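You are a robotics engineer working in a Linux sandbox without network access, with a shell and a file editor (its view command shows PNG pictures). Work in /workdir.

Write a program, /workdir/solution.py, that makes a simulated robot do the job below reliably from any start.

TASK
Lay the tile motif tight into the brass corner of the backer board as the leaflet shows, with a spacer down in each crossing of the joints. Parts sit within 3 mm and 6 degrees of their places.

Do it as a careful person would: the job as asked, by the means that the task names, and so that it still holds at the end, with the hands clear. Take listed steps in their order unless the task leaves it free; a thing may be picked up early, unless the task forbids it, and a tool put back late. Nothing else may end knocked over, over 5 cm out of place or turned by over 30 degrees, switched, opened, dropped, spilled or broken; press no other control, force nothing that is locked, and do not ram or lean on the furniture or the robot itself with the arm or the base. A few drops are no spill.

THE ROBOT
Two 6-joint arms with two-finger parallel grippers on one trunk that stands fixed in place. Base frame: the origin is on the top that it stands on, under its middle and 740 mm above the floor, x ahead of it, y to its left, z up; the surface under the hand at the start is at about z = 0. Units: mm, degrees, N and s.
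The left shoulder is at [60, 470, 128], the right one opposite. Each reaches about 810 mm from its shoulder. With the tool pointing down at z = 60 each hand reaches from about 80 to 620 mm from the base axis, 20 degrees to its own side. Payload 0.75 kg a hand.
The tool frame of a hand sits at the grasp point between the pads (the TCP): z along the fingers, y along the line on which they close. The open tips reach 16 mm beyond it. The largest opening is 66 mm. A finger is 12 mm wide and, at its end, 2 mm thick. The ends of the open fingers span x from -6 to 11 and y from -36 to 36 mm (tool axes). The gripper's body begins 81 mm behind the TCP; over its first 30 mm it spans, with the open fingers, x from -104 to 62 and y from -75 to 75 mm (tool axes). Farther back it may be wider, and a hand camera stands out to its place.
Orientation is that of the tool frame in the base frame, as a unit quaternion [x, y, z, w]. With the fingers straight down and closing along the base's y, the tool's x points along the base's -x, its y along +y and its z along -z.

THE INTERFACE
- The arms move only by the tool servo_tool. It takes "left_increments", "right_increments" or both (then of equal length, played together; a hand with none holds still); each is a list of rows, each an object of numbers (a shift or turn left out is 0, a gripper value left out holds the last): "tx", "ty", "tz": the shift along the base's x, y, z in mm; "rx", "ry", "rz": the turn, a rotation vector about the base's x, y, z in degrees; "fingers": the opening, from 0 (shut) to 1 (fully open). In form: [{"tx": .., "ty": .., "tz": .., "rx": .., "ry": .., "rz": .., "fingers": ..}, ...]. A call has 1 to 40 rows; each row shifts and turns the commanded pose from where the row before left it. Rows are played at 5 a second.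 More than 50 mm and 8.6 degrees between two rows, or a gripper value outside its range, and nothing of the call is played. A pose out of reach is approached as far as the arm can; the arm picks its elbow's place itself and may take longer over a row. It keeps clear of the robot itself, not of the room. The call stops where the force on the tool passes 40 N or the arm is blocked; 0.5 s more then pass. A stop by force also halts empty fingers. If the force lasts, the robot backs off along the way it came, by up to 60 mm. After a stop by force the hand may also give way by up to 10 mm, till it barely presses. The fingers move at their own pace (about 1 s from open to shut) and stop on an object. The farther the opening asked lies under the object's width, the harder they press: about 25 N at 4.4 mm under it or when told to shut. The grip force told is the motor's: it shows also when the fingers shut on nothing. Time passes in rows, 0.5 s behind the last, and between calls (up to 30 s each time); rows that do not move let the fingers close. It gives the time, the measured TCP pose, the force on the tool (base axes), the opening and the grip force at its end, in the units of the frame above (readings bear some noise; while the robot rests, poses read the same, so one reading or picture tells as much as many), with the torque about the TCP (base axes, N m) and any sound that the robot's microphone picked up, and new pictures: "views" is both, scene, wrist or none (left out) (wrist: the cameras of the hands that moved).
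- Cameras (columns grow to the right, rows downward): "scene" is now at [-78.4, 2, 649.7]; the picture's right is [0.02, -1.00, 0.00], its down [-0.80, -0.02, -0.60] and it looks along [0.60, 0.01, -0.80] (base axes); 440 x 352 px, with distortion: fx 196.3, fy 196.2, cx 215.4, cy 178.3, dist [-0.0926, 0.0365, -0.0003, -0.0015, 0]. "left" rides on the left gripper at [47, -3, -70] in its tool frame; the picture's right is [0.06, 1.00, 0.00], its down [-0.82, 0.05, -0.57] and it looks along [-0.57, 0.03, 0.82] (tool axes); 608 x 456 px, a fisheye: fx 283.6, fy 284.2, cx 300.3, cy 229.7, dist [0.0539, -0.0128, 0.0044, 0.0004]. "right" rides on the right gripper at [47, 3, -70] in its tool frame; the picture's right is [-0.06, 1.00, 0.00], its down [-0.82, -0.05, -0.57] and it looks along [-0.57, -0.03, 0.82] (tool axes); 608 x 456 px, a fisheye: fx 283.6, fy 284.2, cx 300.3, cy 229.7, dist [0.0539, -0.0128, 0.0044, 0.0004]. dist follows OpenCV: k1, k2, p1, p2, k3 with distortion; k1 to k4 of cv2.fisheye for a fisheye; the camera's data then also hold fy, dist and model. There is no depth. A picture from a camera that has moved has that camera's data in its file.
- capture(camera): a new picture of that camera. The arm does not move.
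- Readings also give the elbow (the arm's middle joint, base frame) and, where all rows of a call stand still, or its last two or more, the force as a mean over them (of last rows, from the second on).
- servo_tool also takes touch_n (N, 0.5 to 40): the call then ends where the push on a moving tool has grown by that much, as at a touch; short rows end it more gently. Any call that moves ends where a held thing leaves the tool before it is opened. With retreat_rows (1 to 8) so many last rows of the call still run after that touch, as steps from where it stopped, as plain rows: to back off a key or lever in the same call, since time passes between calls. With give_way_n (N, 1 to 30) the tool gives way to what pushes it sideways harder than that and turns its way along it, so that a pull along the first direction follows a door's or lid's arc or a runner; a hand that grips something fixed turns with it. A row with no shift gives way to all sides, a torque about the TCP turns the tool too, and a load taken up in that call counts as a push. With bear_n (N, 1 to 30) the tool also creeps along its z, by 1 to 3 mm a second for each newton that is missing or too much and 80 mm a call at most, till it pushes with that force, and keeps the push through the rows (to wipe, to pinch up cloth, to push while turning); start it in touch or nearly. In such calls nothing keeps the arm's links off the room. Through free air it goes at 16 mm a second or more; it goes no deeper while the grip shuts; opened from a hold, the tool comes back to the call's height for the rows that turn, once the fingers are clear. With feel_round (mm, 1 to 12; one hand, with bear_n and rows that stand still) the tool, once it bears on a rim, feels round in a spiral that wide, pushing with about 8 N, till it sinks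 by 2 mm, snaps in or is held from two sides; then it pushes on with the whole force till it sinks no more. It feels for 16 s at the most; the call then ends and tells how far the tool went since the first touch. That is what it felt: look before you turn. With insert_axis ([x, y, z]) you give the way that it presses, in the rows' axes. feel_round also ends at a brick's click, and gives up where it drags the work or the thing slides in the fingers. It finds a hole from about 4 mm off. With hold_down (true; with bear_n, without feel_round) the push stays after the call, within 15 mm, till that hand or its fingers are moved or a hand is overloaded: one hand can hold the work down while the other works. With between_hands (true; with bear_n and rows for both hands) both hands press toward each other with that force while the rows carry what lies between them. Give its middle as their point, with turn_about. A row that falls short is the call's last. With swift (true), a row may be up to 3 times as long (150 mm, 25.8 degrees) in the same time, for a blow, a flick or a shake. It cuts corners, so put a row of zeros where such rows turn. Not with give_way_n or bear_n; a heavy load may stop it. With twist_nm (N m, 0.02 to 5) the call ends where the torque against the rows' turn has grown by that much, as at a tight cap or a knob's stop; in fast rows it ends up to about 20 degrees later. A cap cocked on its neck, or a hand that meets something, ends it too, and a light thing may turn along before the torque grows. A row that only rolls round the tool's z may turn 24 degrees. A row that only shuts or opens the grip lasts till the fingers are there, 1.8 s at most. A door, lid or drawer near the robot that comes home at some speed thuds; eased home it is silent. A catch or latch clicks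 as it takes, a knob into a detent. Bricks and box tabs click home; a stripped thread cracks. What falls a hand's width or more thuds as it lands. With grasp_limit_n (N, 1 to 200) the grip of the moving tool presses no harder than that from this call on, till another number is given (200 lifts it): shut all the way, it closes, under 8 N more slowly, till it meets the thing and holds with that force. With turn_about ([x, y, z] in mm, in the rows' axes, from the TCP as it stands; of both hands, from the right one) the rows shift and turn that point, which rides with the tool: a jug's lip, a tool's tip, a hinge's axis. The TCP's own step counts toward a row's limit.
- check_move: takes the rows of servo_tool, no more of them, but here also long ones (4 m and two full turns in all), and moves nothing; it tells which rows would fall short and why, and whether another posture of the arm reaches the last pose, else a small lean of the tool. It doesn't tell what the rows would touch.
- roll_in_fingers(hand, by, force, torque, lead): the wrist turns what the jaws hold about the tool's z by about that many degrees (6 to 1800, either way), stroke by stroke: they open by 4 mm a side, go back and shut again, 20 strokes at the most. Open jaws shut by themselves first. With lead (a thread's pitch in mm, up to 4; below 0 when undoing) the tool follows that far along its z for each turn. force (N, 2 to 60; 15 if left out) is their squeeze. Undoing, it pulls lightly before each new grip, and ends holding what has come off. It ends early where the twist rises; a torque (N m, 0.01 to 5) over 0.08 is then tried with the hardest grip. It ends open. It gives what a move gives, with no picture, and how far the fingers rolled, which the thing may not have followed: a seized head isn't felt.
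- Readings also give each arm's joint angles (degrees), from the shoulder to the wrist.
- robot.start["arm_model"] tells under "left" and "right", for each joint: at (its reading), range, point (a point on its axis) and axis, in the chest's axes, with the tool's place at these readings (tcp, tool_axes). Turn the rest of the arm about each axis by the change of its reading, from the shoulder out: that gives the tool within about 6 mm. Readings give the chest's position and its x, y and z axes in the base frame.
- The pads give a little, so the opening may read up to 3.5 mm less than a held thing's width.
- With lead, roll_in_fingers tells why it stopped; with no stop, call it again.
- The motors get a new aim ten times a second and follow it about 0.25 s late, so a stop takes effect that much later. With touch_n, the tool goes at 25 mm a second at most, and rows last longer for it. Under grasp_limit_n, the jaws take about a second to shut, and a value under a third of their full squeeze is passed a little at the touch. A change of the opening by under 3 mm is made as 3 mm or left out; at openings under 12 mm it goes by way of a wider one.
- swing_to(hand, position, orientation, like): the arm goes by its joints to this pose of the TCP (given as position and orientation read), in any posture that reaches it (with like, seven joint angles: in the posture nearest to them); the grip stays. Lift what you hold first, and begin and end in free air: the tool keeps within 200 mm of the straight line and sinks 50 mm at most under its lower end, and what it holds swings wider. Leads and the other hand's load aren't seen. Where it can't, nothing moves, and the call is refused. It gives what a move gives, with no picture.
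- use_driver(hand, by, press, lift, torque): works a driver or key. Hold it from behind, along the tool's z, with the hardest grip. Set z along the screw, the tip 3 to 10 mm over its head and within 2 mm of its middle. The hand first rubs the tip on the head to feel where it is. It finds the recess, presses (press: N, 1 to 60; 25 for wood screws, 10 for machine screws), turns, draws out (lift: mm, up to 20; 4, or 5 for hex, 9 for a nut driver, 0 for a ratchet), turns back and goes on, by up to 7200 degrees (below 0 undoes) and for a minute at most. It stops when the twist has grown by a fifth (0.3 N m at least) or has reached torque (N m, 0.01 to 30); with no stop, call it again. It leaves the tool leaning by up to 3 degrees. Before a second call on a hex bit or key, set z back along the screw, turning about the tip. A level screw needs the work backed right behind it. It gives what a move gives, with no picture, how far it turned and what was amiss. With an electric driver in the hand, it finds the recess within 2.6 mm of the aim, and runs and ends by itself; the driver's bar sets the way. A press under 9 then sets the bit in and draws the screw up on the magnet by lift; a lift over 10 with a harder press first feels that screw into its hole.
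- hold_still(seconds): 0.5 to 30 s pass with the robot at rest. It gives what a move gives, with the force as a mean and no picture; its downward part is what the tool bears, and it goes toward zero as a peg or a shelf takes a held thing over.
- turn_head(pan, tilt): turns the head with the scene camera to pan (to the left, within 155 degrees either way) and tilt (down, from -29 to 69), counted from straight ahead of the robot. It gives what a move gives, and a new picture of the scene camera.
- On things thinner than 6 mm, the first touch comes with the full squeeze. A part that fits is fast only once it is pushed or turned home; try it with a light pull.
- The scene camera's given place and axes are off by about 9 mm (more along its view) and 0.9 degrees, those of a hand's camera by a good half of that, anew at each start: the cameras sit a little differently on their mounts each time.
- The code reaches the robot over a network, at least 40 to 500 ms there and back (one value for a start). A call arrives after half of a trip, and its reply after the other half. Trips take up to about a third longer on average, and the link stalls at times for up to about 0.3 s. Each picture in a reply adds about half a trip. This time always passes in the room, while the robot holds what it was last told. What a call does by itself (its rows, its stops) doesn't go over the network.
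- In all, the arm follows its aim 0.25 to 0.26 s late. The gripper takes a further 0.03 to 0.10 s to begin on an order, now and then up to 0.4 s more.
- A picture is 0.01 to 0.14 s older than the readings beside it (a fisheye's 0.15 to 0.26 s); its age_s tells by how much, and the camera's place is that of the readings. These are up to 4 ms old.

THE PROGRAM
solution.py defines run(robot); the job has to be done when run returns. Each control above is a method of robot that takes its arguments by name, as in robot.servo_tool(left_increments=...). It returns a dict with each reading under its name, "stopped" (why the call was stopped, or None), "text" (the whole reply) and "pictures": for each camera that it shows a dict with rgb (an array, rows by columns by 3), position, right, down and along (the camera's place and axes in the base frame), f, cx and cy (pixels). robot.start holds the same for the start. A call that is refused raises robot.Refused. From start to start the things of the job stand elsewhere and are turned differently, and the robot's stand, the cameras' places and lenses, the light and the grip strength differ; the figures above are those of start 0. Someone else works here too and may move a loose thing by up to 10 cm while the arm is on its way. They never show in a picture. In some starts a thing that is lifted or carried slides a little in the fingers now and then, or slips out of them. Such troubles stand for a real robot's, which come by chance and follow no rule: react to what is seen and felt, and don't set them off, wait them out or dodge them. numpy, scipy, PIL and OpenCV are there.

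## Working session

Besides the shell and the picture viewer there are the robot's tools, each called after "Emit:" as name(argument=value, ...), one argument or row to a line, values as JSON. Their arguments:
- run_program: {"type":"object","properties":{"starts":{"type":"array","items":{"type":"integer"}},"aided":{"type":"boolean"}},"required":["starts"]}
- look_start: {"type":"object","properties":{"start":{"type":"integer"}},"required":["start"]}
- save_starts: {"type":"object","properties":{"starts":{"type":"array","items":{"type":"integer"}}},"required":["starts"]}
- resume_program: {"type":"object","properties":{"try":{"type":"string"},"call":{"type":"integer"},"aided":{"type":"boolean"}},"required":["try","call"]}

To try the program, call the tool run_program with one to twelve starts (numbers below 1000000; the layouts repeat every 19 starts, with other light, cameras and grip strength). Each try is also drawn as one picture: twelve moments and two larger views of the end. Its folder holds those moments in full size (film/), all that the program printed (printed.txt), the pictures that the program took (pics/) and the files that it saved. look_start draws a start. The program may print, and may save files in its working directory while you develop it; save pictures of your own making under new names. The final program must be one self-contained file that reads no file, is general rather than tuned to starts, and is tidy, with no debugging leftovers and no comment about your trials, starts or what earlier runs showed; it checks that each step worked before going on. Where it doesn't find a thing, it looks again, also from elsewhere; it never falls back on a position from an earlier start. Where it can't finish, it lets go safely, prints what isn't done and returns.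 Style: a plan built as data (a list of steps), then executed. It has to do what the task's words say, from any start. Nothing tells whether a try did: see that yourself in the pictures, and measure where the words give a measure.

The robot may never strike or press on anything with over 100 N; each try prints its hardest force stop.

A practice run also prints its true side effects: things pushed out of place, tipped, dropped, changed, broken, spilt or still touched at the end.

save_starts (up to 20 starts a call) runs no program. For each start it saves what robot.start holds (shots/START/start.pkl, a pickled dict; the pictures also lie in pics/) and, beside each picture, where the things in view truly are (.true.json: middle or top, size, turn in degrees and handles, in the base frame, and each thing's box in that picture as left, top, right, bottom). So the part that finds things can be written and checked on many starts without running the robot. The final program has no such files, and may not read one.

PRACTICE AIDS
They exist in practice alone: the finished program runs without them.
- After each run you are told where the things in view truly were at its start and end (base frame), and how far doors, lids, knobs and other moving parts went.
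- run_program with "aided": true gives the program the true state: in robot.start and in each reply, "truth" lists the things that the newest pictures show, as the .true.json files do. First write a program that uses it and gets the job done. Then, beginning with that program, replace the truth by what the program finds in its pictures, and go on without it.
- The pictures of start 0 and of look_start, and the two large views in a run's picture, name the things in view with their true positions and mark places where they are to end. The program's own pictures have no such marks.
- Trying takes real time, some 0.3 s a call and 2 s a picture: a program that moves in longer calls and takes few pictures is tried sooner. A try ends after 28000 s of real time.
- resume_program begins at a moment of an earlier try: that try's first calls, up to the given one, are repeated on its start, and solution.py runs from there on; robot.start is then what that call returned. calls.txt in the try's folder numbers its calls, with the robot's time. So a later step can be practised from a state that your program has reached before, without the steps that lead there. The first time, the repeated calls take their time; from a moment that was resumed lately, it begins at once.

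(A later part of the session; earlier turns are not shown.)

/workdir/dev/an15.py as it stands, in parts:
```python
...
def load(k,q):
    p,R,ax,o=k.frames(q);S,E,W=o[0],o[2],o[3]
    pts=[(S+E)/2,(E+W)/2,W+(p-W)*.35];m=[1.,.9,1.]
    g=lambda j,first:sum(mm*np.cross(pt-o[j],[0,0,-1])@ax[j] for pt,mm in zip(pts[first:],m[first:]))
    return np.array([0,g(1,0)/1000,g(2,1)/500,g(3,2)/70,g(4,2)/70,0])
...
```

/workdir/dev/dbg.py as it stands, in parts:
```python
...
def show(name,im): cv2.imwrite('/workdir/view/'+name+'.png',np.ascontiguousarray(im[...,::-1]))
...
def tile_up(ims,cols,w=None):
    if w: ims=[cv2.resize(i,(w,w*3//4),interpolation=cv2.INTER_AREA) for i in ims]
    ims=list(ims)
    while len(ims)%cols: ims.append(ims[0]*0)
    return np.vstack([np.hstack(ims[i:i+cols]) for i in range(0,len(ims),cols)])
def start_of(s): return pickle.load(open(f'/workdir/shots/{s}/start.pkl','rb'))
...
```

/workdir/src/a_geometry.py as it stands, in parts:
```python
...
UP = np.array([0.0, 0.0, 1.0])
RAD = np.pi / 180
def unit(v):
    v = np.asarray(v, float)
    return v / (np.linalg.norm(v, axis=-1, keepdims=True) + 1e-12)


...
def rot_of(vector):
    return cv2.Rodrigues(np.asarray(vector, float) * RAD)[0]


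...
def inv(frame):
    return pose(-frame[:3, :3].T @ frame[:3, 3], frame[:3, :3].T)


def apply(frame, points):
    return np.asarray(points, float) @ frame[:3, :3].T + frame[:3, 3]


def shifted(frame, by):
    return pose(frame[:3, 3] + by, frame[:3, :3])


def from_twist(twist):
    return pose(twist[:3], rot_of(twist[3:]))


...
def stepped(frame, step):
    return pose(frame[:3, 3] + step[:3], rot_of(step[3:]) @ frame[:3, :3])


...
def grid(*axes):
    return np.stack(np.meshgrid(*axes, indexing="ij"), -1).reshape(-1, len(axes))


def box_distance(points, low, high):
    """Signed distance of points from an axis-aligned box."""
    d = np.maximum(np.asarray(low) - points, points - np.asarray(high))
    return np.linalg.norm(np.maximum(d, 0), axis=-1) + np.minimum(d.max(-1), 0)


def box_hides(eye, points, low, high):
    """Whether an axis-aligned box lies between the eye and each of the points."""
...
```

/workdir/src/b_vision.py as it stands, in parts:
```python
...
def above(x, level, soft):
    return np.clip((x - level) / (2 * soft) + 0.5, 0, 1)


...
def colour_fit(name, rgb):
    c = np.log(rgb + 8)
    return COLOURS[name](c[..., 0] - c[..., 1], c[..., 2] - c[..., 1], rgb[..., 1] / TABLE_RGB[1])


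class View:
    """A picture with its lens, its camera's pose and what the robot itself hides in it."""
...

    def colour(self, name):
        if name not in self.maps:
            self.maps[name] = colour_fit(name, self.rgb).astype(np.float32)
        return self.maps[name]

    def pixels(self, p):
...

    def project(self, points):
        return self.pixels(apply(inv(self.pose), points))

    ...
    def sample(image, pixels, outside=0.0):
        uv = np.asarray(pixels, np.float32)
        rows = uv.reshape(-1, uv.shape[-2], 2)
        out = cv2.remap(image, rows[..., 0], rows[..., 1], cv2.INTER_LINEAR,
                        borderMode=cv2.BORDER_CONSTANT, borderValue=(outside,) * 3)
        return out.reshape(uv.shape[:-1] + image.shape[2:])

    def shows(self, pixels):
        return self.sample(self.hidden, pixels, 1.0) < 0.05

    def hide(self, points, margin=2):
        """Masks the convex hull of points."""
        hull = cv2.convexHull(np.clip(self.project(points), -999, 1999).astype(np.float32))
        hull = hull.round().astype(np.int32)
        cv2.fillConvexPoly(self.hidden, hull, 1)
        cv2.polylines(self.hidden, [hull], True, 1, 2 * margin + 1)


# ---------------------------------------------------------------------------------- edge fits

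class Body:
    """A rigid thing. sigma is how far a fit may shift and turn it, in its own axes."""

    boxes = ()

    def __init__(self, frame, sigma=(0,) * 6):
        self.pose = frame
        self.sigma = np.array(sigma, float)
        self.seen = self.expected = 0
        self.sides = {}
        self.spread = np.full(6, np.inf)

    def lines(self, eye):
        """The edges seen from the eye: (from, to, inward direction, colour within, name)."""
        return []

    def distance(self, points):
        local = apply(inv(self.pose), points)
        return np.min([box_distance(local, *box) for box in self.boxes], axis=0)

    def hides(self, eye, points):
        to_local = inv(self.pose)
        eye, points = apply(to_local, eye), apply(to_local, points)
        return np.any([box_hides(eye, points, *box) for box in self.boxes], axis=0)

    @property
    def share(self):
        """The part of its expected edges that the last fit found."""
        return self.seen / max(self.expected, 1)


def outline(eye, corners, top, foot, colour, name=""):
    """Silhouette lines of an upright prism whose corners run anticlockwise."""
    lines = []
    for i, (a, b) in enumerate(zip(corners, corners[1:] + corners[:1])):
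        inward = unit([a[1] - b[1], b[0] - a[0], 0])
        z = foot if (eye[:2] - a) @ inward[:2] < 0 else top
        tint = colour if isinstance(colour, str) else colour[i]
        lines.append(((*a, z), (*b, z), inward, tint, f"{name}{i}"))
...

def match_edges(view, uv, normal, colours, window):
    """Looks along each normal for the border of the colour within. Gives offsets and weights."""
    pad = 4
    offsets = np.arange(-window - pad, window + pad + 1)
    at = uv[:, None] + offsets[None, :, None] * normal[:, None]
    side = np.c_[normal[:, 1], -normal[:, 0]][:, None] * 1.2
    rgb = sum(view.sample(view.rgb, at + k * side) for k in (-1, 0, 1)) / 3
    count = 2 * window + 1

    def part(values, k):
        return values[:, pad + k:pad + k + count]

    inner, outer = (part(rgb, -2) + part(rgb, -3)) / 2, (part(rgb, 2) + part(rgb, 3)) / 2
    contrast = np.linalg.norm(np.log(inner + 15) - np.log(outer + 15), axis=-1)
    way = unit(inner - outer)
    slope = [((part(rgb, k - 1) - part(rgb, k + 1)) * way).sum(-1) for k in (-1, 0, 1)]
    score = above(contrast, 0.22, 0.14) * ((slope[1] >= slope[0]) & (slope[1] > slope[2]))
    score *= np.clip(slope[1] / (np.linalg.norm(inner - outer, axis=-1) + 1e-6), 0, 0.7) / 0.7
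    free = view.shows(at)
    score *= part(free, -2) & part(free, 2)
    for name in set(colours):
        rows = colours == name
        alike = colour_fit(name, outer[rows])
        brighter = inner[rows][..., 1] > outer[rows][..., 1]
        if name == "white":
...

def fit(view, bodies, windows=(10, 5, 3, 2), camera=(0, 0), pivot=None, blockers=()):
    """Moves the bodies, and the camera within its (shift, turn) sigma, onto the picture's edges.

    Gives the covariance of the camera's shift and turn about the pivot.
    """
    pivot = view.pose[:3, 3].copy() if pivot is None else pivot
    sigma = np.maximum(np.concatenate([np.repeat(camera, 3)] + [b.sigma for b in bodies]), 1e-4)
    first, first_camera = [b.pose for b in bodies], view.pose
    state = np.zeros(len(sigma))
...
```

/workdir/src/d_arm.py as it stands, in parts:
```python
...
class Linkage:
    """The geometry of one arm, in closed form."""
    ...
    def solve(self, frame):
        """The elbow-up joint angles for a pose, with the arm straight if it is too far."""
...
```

```bash
cd /workdir; python3 - <<'E' | sed 's/  */ /g'
exec(open('/workdir/dev/dbg.py').read())
D=pickle.load(open(f'runs/007_start16/log.pkl','rb'));k=Linkage(D['start'],'left')
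for l in D['log']:
    if l['tag'] in('one1','one2','one3'):print(l['tag'],'aim-q',l['aim']-l['q'],'dq',l['q']-l['q0'],l['r']['left_wrist_force'])
D=pickle.load(open(f'runs/007_start1/log.pkl','rb'))
for l in D['log'][8:24]:
    print(l['tag'],'want',l['goal']-l['q0'],'daim',l['aim']-l['aim0'],'dq',l['q']-l['q0'])
E
```

```text
one1 aim-q [-0.18 -0.23 -0.13 -0.06 -0.09 0.02] dq [-0.07 0.31 -0.00 0.30 -0.30 -0.11] [-0.2, -1.0, 2.8]
one1 aim-q [-0.17 -0.33 -0.17 -0.05 -0.12 0.03] dq [-0.01 0.40 0.05 -0.01 0.03 -0.01] [-1.9, 2.5, 0.3]
one1 aim-q [-0.17 -0.30 -0.16 -0.05 -0.22 0.03] dq [-0.00 0.38 -0.02 0.00 0.10 -0.00] [-2.7, 2.6, 0.8]
one1 aim-q [-0.21 -0.31 -0.20 0.01 -0.17 0.02] dq [ 0.04 0.39 0.04 -0.06 -0.05 0.02] [-1.0, 1.2, 0.9]
one1 aim-q [-0.19 -2.54 -0.23 -0.17 -0.27 0.13] dq [-0.02 -0.24 0.03 0.19 0.10 -0.11] [3.9, -8.1, -1.2]
one1 aim-q [-0.14 -2.52 -0.28 -0.14 -0.13 -0.17] dq [-0.05 -0.25 0.05 -0.03 -0.14 0.30] [4.3, -7.0, -0.1]
one1 aim-q [-0.17 -2.57 -0.33 -0.07 -0.09 -0.18] dq [ 0.03 -0.20 0.05 -0.07 -0.04 0.01] [3.9, -6.7, -1.6]
one1 aim-q [-0.17 -2.51 -0.35 -0.06 -0.29 -0.18] dq [-0.00 -0.26 0.02 -0.00 0.20 0.00] [3.4, -5.5, -1.5]
one2 aim-q [-0.16 -2.48 0.10 -0.06 -0.21 -0.18] dq [-0.01 -0.02 0.01 -0.00 -0.08 -0.00] [5.2, -9.0, -0.3]
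one2 aim-q [-0.16 -2.41 0.02 -0.06 -0.20 -0.18] dq [-0.01 -0.07 0.10 -0.00 -0.02 -0.00] [4.3, -7.8, 0.3]
one2 aim-q [-0.15 -2.36 -0.23 -0.05 -0.07 -0.18] dq [-0.01 -0.05 0.35 -0.01 -0.12 -0.00] [6.1, -9.4, 0.0]
one2 aim-q [-0.15 -2.33 -0.32 -0.05 0.12 -0.18] dq [-0.00 -0.03 0.44 -0.00 -0.20 0.00] [4.9, -7.8, -0.8]
one2 aim-q [-0.17 -2.30 -0.98 0.04 -0.09 -0.18] dq [ 0.02 -0.03 -0.30 -0.09 0.21 -0.00] [-0.5, 1.5, -3.0]
one2 aim-q [-0.16 -2.24 -0.55 0.04 -0.50 -0.18] dq [-0.00 -0.06 -0.73 -0.00 0.41 -0.00] [-1.3, 1.4, -3.1]
one2 aim-q [-0.15 -2.20 -0.79 0.04 -0.48 -0.18] dq [-0.01 -0.05 -0.49 0.00 -0.02 0.00] [-1.6, 1.9, -4.0]
one2 aim-q [-0.08 -2.19 -0.80 -0.16 -0.49 0.02] dq [-0.07 -0.00 -0.48 0.21 0.01 -0.20] [-1.2, 1.4, -2.4]
one3 aim-q [-0.07 -2.15 -0.48 0.36 -0.50 0.02] dq [-0.01 -0.04 -0.32 0.20 0.01 0.00] [-0.4, -0.8, -2.8]
one3 aim-q [-0.08 -2.10 -0.47 0.36 -0.46 0.02] dq [ 0.00 -0.05 -0.01 0.20 -0.03 -0.00] [0.4, -0.8, -2.7]
one3 aim-q [-0.11 -2.10 -0.38 0.05 -0.48 0.12] dq [ 0.03 -0.00 -0.09 0.51 0.01 -0.10] [0.1, 0.8, -2.8]
one3 aim-q [-0.09 -2.05 -0.35 0.07 -0.48 0.04] dq [-0.01 -0.04 -0.03 0.49 0.00 0.09] [1.4, -4.0, -0.5]
one3 aim-q [-0.11 -1.97 -0.40 -0.09 -0.20 0.03] dq [ 0.02 -0.08 0.05 -0.39 -0.28 0.01] [2.8, -5.1, -0.4]
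one3 aim-q [-0.10 -1.99 -0.27 -0.18 -0.57 0.02] dq [-0.01 0.02 -0.14 -0.30 0.37 0.00] [-2.7, 3.9, -3.6]
one3 aim-q [-0.08 -1.95 -0.27 -0.18 0.01 0.03] dq [-0.01 -0.04 0.01 -0.31 -0.58 -0.01] [3.6, -6.0, -0.4]
one3 aim-q [-0.07 -1.92 -0.32 -0.28 0.00 0.03] dq [-0.02 -0.03 0.04 -0.21 0.01 -0.00] [3.1, -4.3, 0.5]
it0 want [ 0.78 -0.34 -0.13 0.03 -0.14 1.02] daim [ 1.08 -3.06 -0.57 0.00 0.18 1.27] dq [ 0.83 -1.02 0.11 -0.10 -0.28 0.79]
it1 want [-0.04 0.68 -0.24 0.14 0.14 0.23] daim [-0.23 2.58 -0.02 0.24 0.43 0.00] dq [ 0.01 -0.01 0.42 0.01 -0.31 0.21]
it2 want [-0.05 0.69 -0.67 0.13 0.45 0.02] daim [ 0.00 0.00 0.00 0.00 -0.00 0.00] dq [-0.02 0.03 0.07 -0.00 0.00 0.10]
it3 want [-0.03 0.66 -0.73 0.13 0.45 -0.08] daim [ 0.00 0.00 0.00 0.00 -0.00 0.00] dq [-0.04 0.12 -0.06 0.08 0.22 0.10]
it0 want [-0.22 1.82 -1.77 0.09 0.08 -0.42] daim [-0.22 1.27 -1.11 0.04 -0.15 -0.55] dq [-0.16 1.35 -0.98 0.02 0.03 -0.29]
it1 want [-0.06 0.46 -0.79 0.07 0.05 -0.13] daim [-0.00 0.07 -0.09 0.00 0.00 0.00] dq [-0.03 0.02 -0.07 0.08 0.01 -0.00]
it2 want [-0.02 0.44 -0.72 -0.01 0.03 -0.13] daim [ 0.00 -0.00 -0.00 0.00 0.00 0.00] dq [-0.01 0.01 -0.03 0.01 -0.02 -0.00]
it3 want [-0.02 0.43 -0.69 -0.01 0.06 -0.13] daim [ 0.00 -0.00 -0.00 0.00 0.00 0.00] dq [-0.01 0.11 -0.13 -0.00 0.07 -0.00]
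it0 want [-0.72 0.18 -0.38 0.10 0.02 -0.88] daim [-0.72 -0.14 0.18 0.12 0.00 -0.79] dq [-0.55 0.01 -0.02 0.03 -0.02 -0.60]
it1 want [-0.18 0.18 -0.36 0.08 0.03 -0.29] daim [-0.03 0.00 -0.00 0.01 0.00 0.00] dq [-0.03 0.00 -0.00 0.08 -0.00 -0.01]
it2 want [-0.14 0.17 -0.35 -0.00 0.04 -0.28] daim [ 0.00 -0.00 0.00 0.00 0.00 0.00] dq [-0.01 0.04 -0.05 -0.01 0.02 -0.00]
it3 want [-0.13 0.14 -0.30 0.01 0.02 -0.28] daim [ 0.00 -0.00 0.00 0.00 0.00 0.00] dq [-0.00 0.01 -0.01 -0.00 -0.01 -0.00]
it0 want [ 0.95 -2.06 2.43 -0.14 -0.60 0.79] daim [ 1.33 -4.60 3.46 -0.40 -0.96 1.41] dq [ 0.97 -2.61 2.93 -0.08 -0.68 0.90]
it1 want [-0.02 0.54 -0.51 -0.07 0.08 -0.11] daim [ 0.00 2.43 -0.77 0.00 0.41 0.00] dq [ 0.19 0.26 -0.02 -0.21 -0.00 0.30]
it2 want [-0.20 0.28 -0.48 0.14 0.08 -0.41] daim [-0.25 0.05 -0.00 0.25 -0.00 -0.39] dq [ 0.00 0.02 -0.02 0.00 -0.02 0.00]
it3 want [-0.20 0.26 -0.46 0.14 0.10 -0.41] daim [ 0.00 0.00 -0.00 0.00 0.00 0.00] dq [ 0.00 0.06 -0.09 0.00 0.03 0.00]
```

```bash
cd /workdir; df -h . | tail -1
python3 - <<'E'
exec(open('/workdir/dev/dbg.py').read())
crops=[]
for f in sorted(glob.glob('runs/003_start0/pics/*_right.png')+glob.glob('runs/004_start5/pics/*_right.png')+glob.glob('runs/005_start*/pics/*_right.png')):
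    im=cv2.imread(f)[::-1,::-1,::-1].copy();m=(colour_fit('orange',im.astype('f4'))>.5).astype('uint8')
    n,lab,st,c=cv2.connectedComponentsWithStats(m)
    for i in range(1,n):
        if 1100<st[i,4]<5000 and max(st[i,2:4])<85: crops.append((st[i,4],f,cv2.resize(cv2.getRectSubPix(im,(90,90),tuple(c[i])),None,fx=4,fy=4,interpolation=cv2.INTER_CUBIC)))
crops.sort(key=lambda c:-c[0]);print([(c[0],c[1][5:]) for c in crops[:10]])
show('a',tile_up([c[2] for c in crops[:10]],5))
E
```

```text
/dev/vda        252G  1.8G   80G   3% /
[(np.int32(3851), '003_start0/pics/012_right.png'), (np.int32(3609), '005_start13/pics/000_right.png'), (np.int32(3381), '004_start5/pics/005_right.png'), (np.int32(3023), '004_start5/pics/006_right.png'), (np.int32(2937), '005_start4/pics/000_right.png'), (np.int32(2639), '003_start0/pics/011_right.png'), (np.int32(2632), '004_start5/pics/003_right.png'), (np.int32(2577), '003_start0/pics/013_right.png'), (np.int32(2419), '003_start0/pics/000_right.png'), (np.int32(2048), '004_start5/pics/003_right.png')]
```

View /workdir/view/a.png

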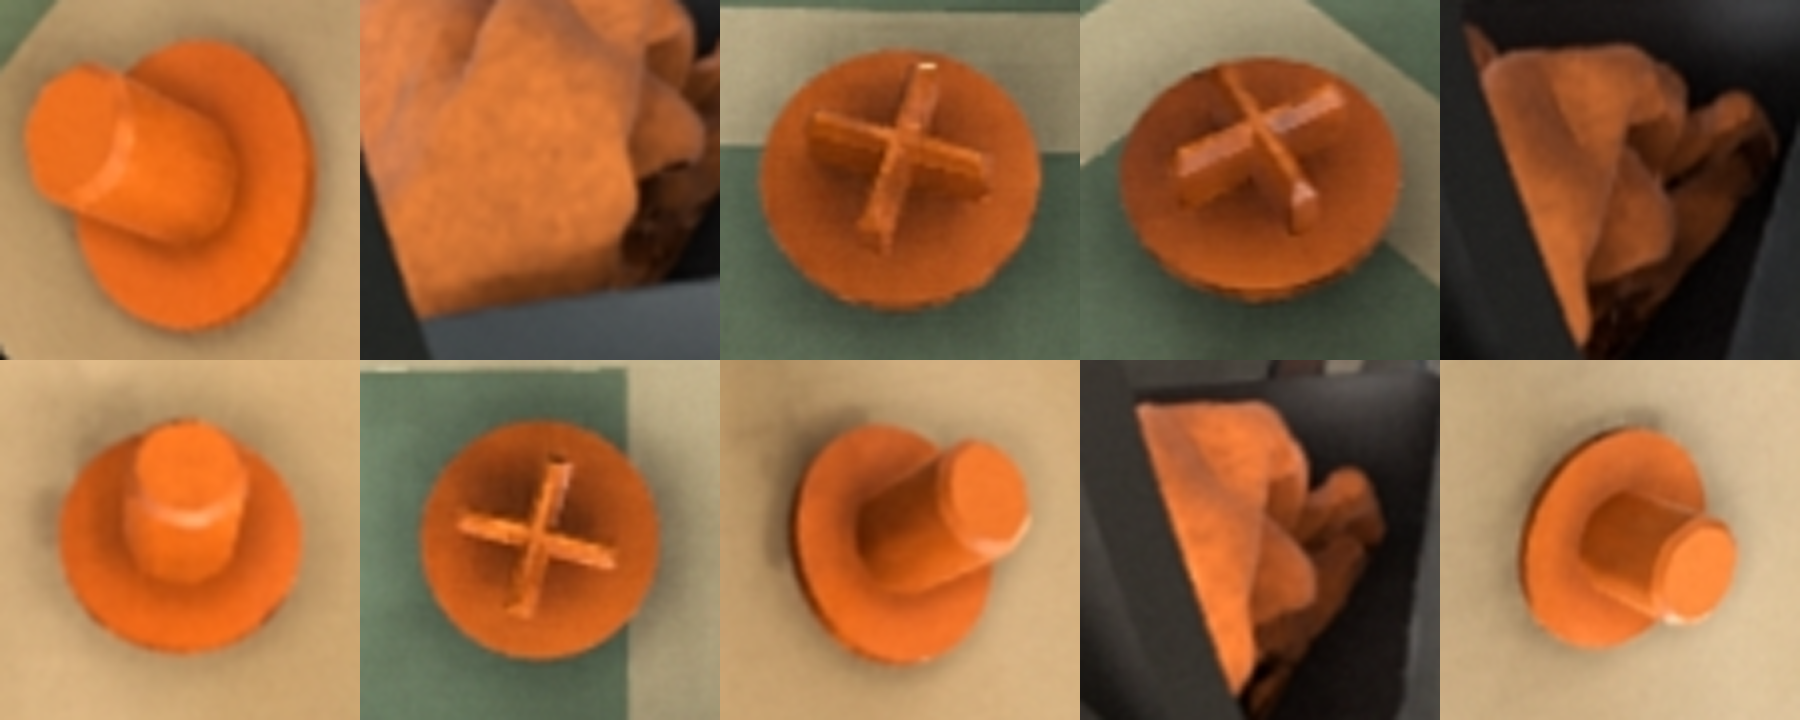

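```bash
cd /workdir; python3 - <<'E'
s=open('src/b_vision.py').read()
head=s[:s.index('# ---------------------------------------------------------------------------------- edge fits')]
head=head.replace('''    def project(self, points):''','''    @property
    def eye(self):
        return self.pose[:3, 3]

    def scale_at(self, point):
        """Pixels to the millimetre at a point."""
        return self.focal[0] / np.linalg.norm(point - self.eye)

    def project(self, points):''')
body='''# ---------------------------------------------------------------------------------- edge fits

class Body:
    """A rigid thing, which may ride on a parent.

    sigma is how far a fit may shift and turn it, in the parent's axes.
    """

    boxes = ()

    def __init__(self, frame, parent=None):
        self.parent = parent
        self.pose = frame
        self.sigma = np.zeros(6)
        self.spread = np.full(6, 99.0)
        self.seen = self.expected = 0
        self.sides = {}

    @property
    def pose(self):
        return self.local if self.parent is None else self.parent.pose @ self.local

    @pose.setter
    def pose(self, frame):
        self.local = frame if self.parent is None else inv(self.parent.pose) @ frame

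    @property
    def position(self):
        return self.pose[:3, 3]

    @property
    def share(self):
        """The part of its expected edges that the last fit found."""
        return self.seen / max(self.expected, 1)

    def ride_on(self, parent):
        frame = self.pose
        self.parent = parent
        self.pose = frame

    def lines(self, eye):
        """The edges seen from the eye: (from, to, inward direction, colour within, name)."""
        return []

    def samples(self, view):
        """Own points along the edges, their pixels, outward normals, colours and edge names."""
        frame = self.pose
        a, b, within, colours, names = map(np.array, zip(*self.lines(apply(inv(frame), view.eye))))
        ends = view.project(apply(frame, [a, (a + b) / 2, b]))
        length = np.linalg.norm(np.diff(ends, axis=0), axis=2).sum(0)
        counts = np.clip(length / 4, 3, 45).astype(int)
        margins = np.minimum(0.3, 3 / np.maximum(length, 1))
        along = np.concatenate([np.linspace(m, 1 - m, n) for m, n in zip(margins, counts)])
        line = np.repeat(np.arange(len(a)), counts)
        points = a[line] + along[:, None] * (b - a)[line]
        uv, ahead, inside = view.project(
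            apply(frame, [points, points + 0.1 * unit(b - a)[line], points + 0.1 * within[line]]))
        normal = unit(ahead - uv)[:, ::-1] * (1, -1)
        normal *= -np.sign((normal * (inside - uv)).sum(1))[:, None]
        return points, uv, normal, colours[line], names[line]

    def distance(self, points):
        local = apply(inv(self.pose), points)
        return np.min([box_distance(local, *box) for box in self.boxes], axis=0)

    def hides(self, eye, points):
        to_local = inv(self.pose)
        eye, points = apply(to_local, eye), apply(to_local, points)
        return np.any([box_hides(eye, points, *box) for box in self.boxes], axis=0)


def rectangle(half_x, half_y):
    return [(-half_x, -half_y), (half_x, -half_y), (half_x, half_y), (-half_x, half_y)]


def outline(eye, corners, top, foot, colours, grazing=0.0):
    """Silhouette lines of an upright prism whose corners run anticlockwise.

    The foot of a face that is seen at a slope under grazing is left out.
    """
    lines = []
    colours = [colours] * len(corners) if isinstance(colours, str) else colours
    for i, (a, b) in enumerate(zip(corners, corners[1:] + corners[:1])):
        inward = unit([a[1] - b[1], b[0] - a[0], 0])
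        outside = (a - eye[:2]) @ inward[:2]
        if not 0 < outside < grazing * (eye[2] - foot):
            z = foot if outside > 0 else top
            lines.append(((*a, z), (*b, z), inward, colours[i], str(i)))
    return lines


def edge_samples(view, body, others=()):
    """The samples of a body's edges that nothing hides."""
    samples = body.samples(view)
    points, uv, normal = samples[:3]
    keep = view.shows(uv + 2 * normal) & view.shows(uv - 2 * normal)
    lifted = apply(body.pose, points) + UP * 0.7
    for other in others:
        if other is not body:
            keep &= ~other.hides(view.eye, lifted)
    return [values[keep] for values in samples]


'''
me=s[s.index('def match_edges'):s.index('def fit(')]
fit='''def fit(view, bodies, windows, blockers=(), prior=None, pivot=None):
    """Moves the bodies, and with a prior also the camera, onto the picture's edges.

    prior is the covariance of the camera's step about the pivot and of the first bodies' steps.
    Gives all the steps and their covariance.
    """
    pivot = view.eye.copy() if pivot is None else pivot
    doubt = np.diag(np.concatenate([np.zeros(6)] + [b.sigma for b in bodies]) ** 2)
    if prior is not None:
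        doubt[:len(prior), :len(prior)] = prior
    belief = np.linalg.inv(doubt + 1e-8 * np.eye(len(doubt)))
    first, first_camera = [b.local for b in bodies], view.pose
    state = np.zeros((len(bodies) + 1, 6))
    for window in windows:
        matches = []
        for body in bodies:
            points, uv, normal, colours, names = edge_samples(view, body, [*bodies, *blockers])
            offset, weight = match_edges(view, uv, normal, colours, window)
            alike = names[:, None] == names
            matches.append((points, uv + offset[:, None] * normal, normal, weight, names, alike))
        for scale in np.maximum(window * np.array([1.0, 0.6, 0.35, 0.2]), 0.6):
            stiffness, pull = belief.copy(), -belief @ state.ravel()
            for body, (points, target, normal, weight, names, alike) in zip(bodies, matches):
                world = apply(body.pose, points)
                local = apply(inv(view.pose), world)
                uv = view.pixels(local)
                miss = ((target - uv) * normal).sum(1)
                slope = ((view.pixels(local + 0.01 * np.eye(3)[:, None]) - uv) * normal).sum(2).T
                slope = slope @ view.pose[:3, :3].T / 0.01
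                rows = np.zeros((len(points),) + state.shape)
                rows[:, 0] = -np.c_[slope, np.cross(world - pivot - state[0, :3], slope) * RAD]
                mover = body
                while mover in bodies:
                    axes = np.eye(3) if mover.parent is None else mover.parent.pose[:3, :3]
                    turn = np.cross(world - mover.position, slope) * RAD
                    rows[:, 1 + bodies.index(mover)] = np.c_[slope @ axes, turn @ axes]
                    mover = mover.parent
                rows = rows.reshape(len(points), state.size)
                w = weight / (1 + (miss / scale) ** 2) ** 2
                w /= 0.3 + 0.03 * (alike @ w) + 0.1 * scale ** 2
                stiffness += rows.T @ (rows * w[:, None])
                pull += rows.T @ (miss * w)
                good = (weight > 0.3) & (np.abs(miss) < 1.2)
                body.seen, body.expected = int(good.sum()), len(points)
                body.sides = {name: int(good[names == name].sum()) for name in set(names)}
            state += np.linalg.solve(stiffness, pull).reshape(state.shape)
            view.pose = pose(pivot) @ from_twist(state[0]) @ pose(-pivot) @ first_camera
            for body, frame, step in zip(bodies, first, state[1:]):
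                body.local = stepped(frame, step)
    covariance = np.linalg.inv(stiffness)
    for body, spread in zip(bodies, np.sqrt(np.diag(covariance)).reshape(-1, 6)[1:]):
        body.spread = spread
    return state.ravel(), covariance


def contrast(view, at, normal, colours, reach):
    """How much better each sample's colour fits within its edge than outside, and if it shows."""
    inner, outer = at - normal * reach, at + normal * reach
    gain = np.zeros(at.shape[:-1])
    for name in set(colours):
        rows, image = colours == name, view.colour(name, int(reach) | 1)
        gain[:, rows] = view.sample(image, inner[:, rows]) - view.sample(image, outer[:, rows])
    shown = view.shows(inner) & view.shows(outer)
    return gain * shown, shown


def search(view, body, frames, span, step, blockers=()):
    """Tries a body at these poses, each shifted level by up to span. Gives (score, pose) pairs."""
    first, found = body.local, []
    steps = np.arange(-round(span / step), round(span / step) + 1) * step
    shifts = grid(steps, steps, [0.0])
    for frame in frames:
        body.pose = frame
        points, _, normal, colours, _ = edge_samples(view, body, blockers)
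        if len(points) >= 8:
            some = slice(None, None, max(len(points) // 40, 1))
            at = view.project(apply(frame, points[some]) + shifts[:, None])
            reach = max(step * view.scale_at(frame[:3, 3]), 1.5)
            gain, shown = contrast(view, at, normal[some], colours[some], reach)
            score = gain.sum(1) / (shown.sum(1) + 10)
            found.append((score.max(), shifted(frame, shifts[score.argmax()])))
    body.local = first
    return sorted(found, key=lambda pair: -pair[0])


def align(view, bodies, span, pivot):
    """Turns the camera about the pivot, by up to span, till the bodies lie on their colours."""
    step = span / 4
    turns = grid(*[np.arange(-4, 5) * step] * 3)
    while step > 0.6:
        rots = Rotation.from_rotvec(turns * RAD).as_matrix()
        score = -0.5 * (turns ** 2).sum(1) / span ** 2
        for body in bodies:
            points, _, normal, colours, _ = (v[::2] for v in edge_samples(view, body, bodies))
            if len(points):
                world = np.einsum("nji,pj->npi", rots, apply(body.pose, points) - pivot) + pivot
                score += contrast(view, view.project(world), normal, colours, 2 + 2 * step)[0].sum(1)
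        view.pose = pose(pivot, rot_of(turns[score.argmax()])) @ pose(-pivot) @ view.pose
        step /= 2
        turns = grid(*[np.arange(-2, 3) * step] * 3)


'''
me=me.replace('''    pad = 4
''','''    if not len(uv):
        return np.zeros(0), np.zeros(0)
    pad = 4
''').replace("    contrast = np","    change = np").replace("above(contrast,","above(change,")
head=head.replace('''    def colour(self, name):
        if name not in self.maps:
            self.maps[name] = colour_fit(name, self.rgb).astype(np.float32)
        return self.maps[name]
''','''    def colour(self, name, blur=1):
        """How well each pixel fits a colour class."""
        if (name, blur) not in self.maps:
            self.maps[name, blur] = (colour_fit(name, self.rgb).astype(np.float32) if blur == 1
                                     else cv2.blur(self.colour(name), (blur, blur)))
        return self.maps[name, blur]
''').replace('''        uv = np.asarray(pixels, np.float32)
''','''        uv = np.asarray(pixels, np.float32)
        if not uv.size:
            return np.zeros(uv.shape[:-1] + image.shape[2:])
''')
open('src/b_vision.py','w').write(head+body+me+fit)
E
cat > src/c_things.py <<'E'
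# ---------------------------------------------------------------------------------- the things

TIP = np.array([3.6, 0.0, 16.3])
TILE, TILE_HEIGHT, PITCH = 50.0, 10.0, 53.0
BACKER_TOP, RAIL_TOP, RAIL = 26.0, 36.0, 78.5
DISC, KNOB, KNOB_TOP, BLADE, BLADE_DEPTH = 13.0, 6.0, 17.0, 8.0, 7.0


def finger_section(height):
    """The x span of a finger, and its y span outward from the jaw, at a height above its tip."""
    return ((TIP[0] - 5 - 0.358 * height, TIP[0] + 5 + 0.205 * height),
            (0.098 * height - 0.07, 1.43 + 0.42 * height))


def finger_corner(opening, side, height, i, j):
    xs, ys = finger_section(height)
    return (xs[i], side * (opening / 2 + ys[j]), TIP[2] - height)


def finger_points(opening, sides=(-1, 1)):
    """Points on the fingers, in the tool frame."""
    points = []
    for height in (0, 3, 6, 9, 12, 16, 20, 25, 30, 36, 44, 52, 62, 74, 86):
        (x0, x1), ys = finger_section(height)
        points += [(x, side * (opening / 2 + y), TIP[2] - height)
                   for x in np.linspace(x0, x1, 4) for y in ys for side in sides]
    return np.array(points)


# The slide rail, the motor's housing, the camera and the wrist, in the tool frame.
HAND_POINTS = np.vstack([grid(np.linspace(-35, 30, 3), np.linspace(-75, 75, 7), (-81, -111)),
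                         grid((-104, -75, -45), (-35, 0, 35), (-95, -135)),
                         grid((45, 66), (-24, 0, 24), (-67, -100)),
                         grid((-45, 45), (-45, 45), (-150, -200))])


class Fingers(Body):
    """Both fingers of a hand, in the tool frame."""

    def __init__(self, frame, opening):
        super().__init__(frame)
        self.opening = opening

    def lines(self, eye):
        lines = []
        for side in (-1, 1):
            for a, b, within, name in (((0, 0, 0), (55, 0, 0), (1, 0, 0), "far"),
                                       ((0, 0, 0), (0, 1, 0), (0, 0, -1), "end"),
                                       ((0, 1, 1), (32, 1, 1), (0, -side, 0), "near")):
                lines.append((finger_corner(self.opening, side, *a),
                              finger_corner(self.opening, side, *b), within, "dark", f"{name}{side}"))
        return lines

    def mask(self, view):
        heights = (0, 10, 20, 30, 40, 50, 60, 72, 85)
        for side in (-1, 1):
            for span in zip(heights, heights[1:]):
                points = [finger_corner(self.opening, side, height, i, j)
                          for height in span for i in (0, 1) for j in (0, 1)]
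                if span[0] >= 40:
                    points += [(x, y + side * 40, z) for x, y, z in points]
                view.hide(apply(self.pose, points))


class Board(Body):
    """A board, with its frame on the table under its middle."""

    def __init__(self, frame, half_x, half_y, height, colour):
        super().__init__(frame)
        self.corners, self.height, self.colour = rectangle(half_x, half_y), height, colour
        self.boxes = [((-half_x, -half_y, 0), (half_x, half_y, height))]

    def lines(self, eye):
        return outline(eye, self.corners, self.height, self.height, self.colour)

    def within(self, points):
        """How far points lie inside its outline, seen from above."""
        return -box_distance(apply(inv(self.pose), points)[..., :2], *self.corners[::2])


class Rails(Body):
    """The brass corner, at -x, +y of the backer board on which it rides."""

    OUTER = RAIL + 12
    boxes = [((-OUTER, RAIL, BACKER_TOP), (100, OUTER, RAIL_TOP)),
             ((-OUTER, -100, BACKER_TOP), (-RAIL, OUTER, RAIL_TOP))]

    def lines(self, eye):
        inner, outer = RAIL + 0.15, self.OUTER - 0.15
        corners = [(-outer, -99.7), (-inner, -99.7), (-inner, inner), (99.7, inner), (99.7, outer),
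                   (-outer, outer)]
        return outline(eye, corners, RAIL_TOP - 0.2, BACKER_TOP, "yellow", grazing=0.4)


class Tile(Body):
    """A tile, with its frame at the middle of its face. A corner tile is white at -x, +y."""

    GLAZE = 1.5
    boxes = [((-25, -25, -TILE_HEIGHT), (25, 25, 0))]
    vertices = grid((-25, 25), (-25, 25), (-TILE_HEIGHT, 0))
    hull = grid(np.linspace(-25, 25, 5), np.linspace(-25, 25, 5), (-TILE_HEIGHT, 0))

    def __init__(self, frame, kind):
        super().__init__(frame)
        self.kind = kind

    def lines(self, eye):
        colours = ["blue", "blue", "white", "white"] if self.kind == "corner" else self.kind
        lines = outline(eye, rectangle(25, 25), 0, -self.GLAZE, colours)
        if self.kind == "corner":
            lines.append(((-22, -22, 0), (22, 22, 0), unit([1, -1, 0]), "blue", "split"))
        return lines

    def mask(self, view, margin=2):
        view.hide(apply(self.pose, self.hull), margin)


def ring(radius, z, count=24):
    angles = np.arange(count) * 2 * np.pi / count
    return np.c_[radius * np.cos(angles), radius * np.sin(angles), np.full(count, z)]


class Spacer(Body):
    """A spacer, with its frame under the middle of its disc and its knob along z."""

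    kind = "spacer"
    blade = np.vstack([grid((-BLADE, BLADE), (-1.2, 1.2), (0, 1.6 - BLADE_DEPTH)),
                       grid((-BLADE, BLADE), (-0.2, 0.2), [-BLADE_DEPTH])])
    parts = {"disc": np.vstack([ring(DISC, 0, 32), ring(DISC, 2, 32)]),
             "knob": np.vstack([ring(KNOB, 2), ring(KNOB, KNOB_TOP - 1), ring(KNOB - 1, KNOB_TOP)]),
             "blade x": blade, "blade y": blade[:, [1, 0, 2]]}
    vertices = hull = np.vstack(list(parts.values()))

    def samples(self, view):
        frame, found = self.pose, []
        pixels = {name: view.project(apply(frame, part)).astype(np.float32)
                  for name, part in self.parts.items()}
        order = {name: cv2.convexHull(uv, returnPoints=False).ravel() for name, uv in pixels.items()}
        rims = {name: pixels[name][order[name]] for name in pixels}
        normals = {name: unit(np.roll(rim, -1, 0) - rim)[:, ::-1] * (1, -1)
                   for name, rim in rims.items()}
        for name, rim in rims.items():
            sides = np.linalg.norm(np.roll(rim, -1, 0) - rim, axis=1) + 1e-6
            ends = np.cumsum(sides)
            count = int(np.clip(ends[-1] / (1.5 if "blade" in name else 2.5), 8, 90))
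            at = (np.arange(count) + 0.5) * ends[-1] / count
            side = np.searchsorted(ends, at)
            along = (1 - (ends[side] - at) / sides[side])[:, None]
            corners = self.parts[name][order[name]]
            points = corners[side] + along * (np.roll(corners, -1, 0) - corners)[side]
            uv = view.project(apply(frame, points))
            keep = np.ones(count, bool)
            for other in set(rims) - {name}:
                for probe in (uv, uv + 2.5 * normals[name][side]):
                    keep &= ((probe[:, None] - rims[other]) * normals[other]).sum(2).max(1) > 0.5
            quarter = (np.arctan2(*normals[name][side].T) // (np.pi / 2)).astype(int)
            found.append((points[keep], uv[keep], normals[name][side][keep],
                          np.full(count, "orange")[keep],
                          np.array([f"{name} {k}" for k in quarter])[keep]))
        return [np.concatenate(values) for values in zip(*found)]

    def distance(self, points, knob=True):
        local = apply(inv(self.pose), points)
        flat_points = np.stack([np.hypot(local[..., 0], local[..., 1]), local[..., 2]], -1)
        drums = [(DISC, 0, 2), (BLADE, -BLADE_DEPTH, 0)] + [(KNOB, 2, KNOB_TOP)] * knob
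        return np.min([box_distance(flat_points, (-r, a), (r, b)) for r, a, b in drums], axis=0)

    def hides(self, eye, points):
        middle = apply(self.pose, (0, 0, 4))
        rays = unit(points - eye)
        reach = rays @ (middle - eye)
        near = np.linalg.norm(eye + rays * reach[:, None] - middle, axis=1) < DISC + 3
        return near & (reach < np.linalg.norm(points - eye, axis=1) + DISC)

    def mask(self, view, margin=2):
        for part in self.parts.values():
            view.hide(apply(self.pose, part), margin)

    def overlap(self, view, blockers):
        """How well its silhouette covers the orange round it, from 0 to 1."""
        middle = view.project(apply(self.pose, (0, 0, 4)))
        half = int(24 * view.scale_at(self.position))
        corner = middle.round() - half
        pixels = corner + grid(np.arange(2 * half), np.arange(2 * half))[:, ::-1]
        drawn = np.zeros((2 * half, 2 * half), np.uint8)
        for part in self.parts.values():
            points = apply(self.pose, part)
            points = points[~np.any([b.hides(view.eye, points + UP) for b in blockers], axis=0)]
            if len(points) > 2:
                uv = cv2.convexHull((view.project(points) - corner).astype(np.float32))
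                cv2.fillConvexPoly(drawn, (uv * 16).astype(np.int32), 255, shift=4)
        rows = pixels.reshape(2 * half, 2 * half, 2)
        shown, orange = view.shows(rows), view.sample(view.colour("orange"), rows)
        both = np.minimum(drawn / 255, orange)[shown].sum()
        return both / (np.maximum(drawn / 255, orange)[shown].sum() + 1)


def resting(vertices, rot, x, y, height):
    """The pose in which a thing that is turned by rot touches a level top."""
    return pose((x, y, height - (vertices @ rot[2]).min()), rot)


E
python3 -c "
exec(open('/workdir/dev/dbg.py').read())
d=start_of(0);v=View(d['pictures']['right']);s=Spacer(pose((367,-219,24)));import time;t=time.time()
for i in range(100):p=s.samples(v)
print((time.time()-t)*10,'ms',len(p[0]), (p[2]*(p[1]-p[1].mean(0))).sum(1).mean())"
```

```text
0.8974409103393555 ms 30 12.210157847222108
```

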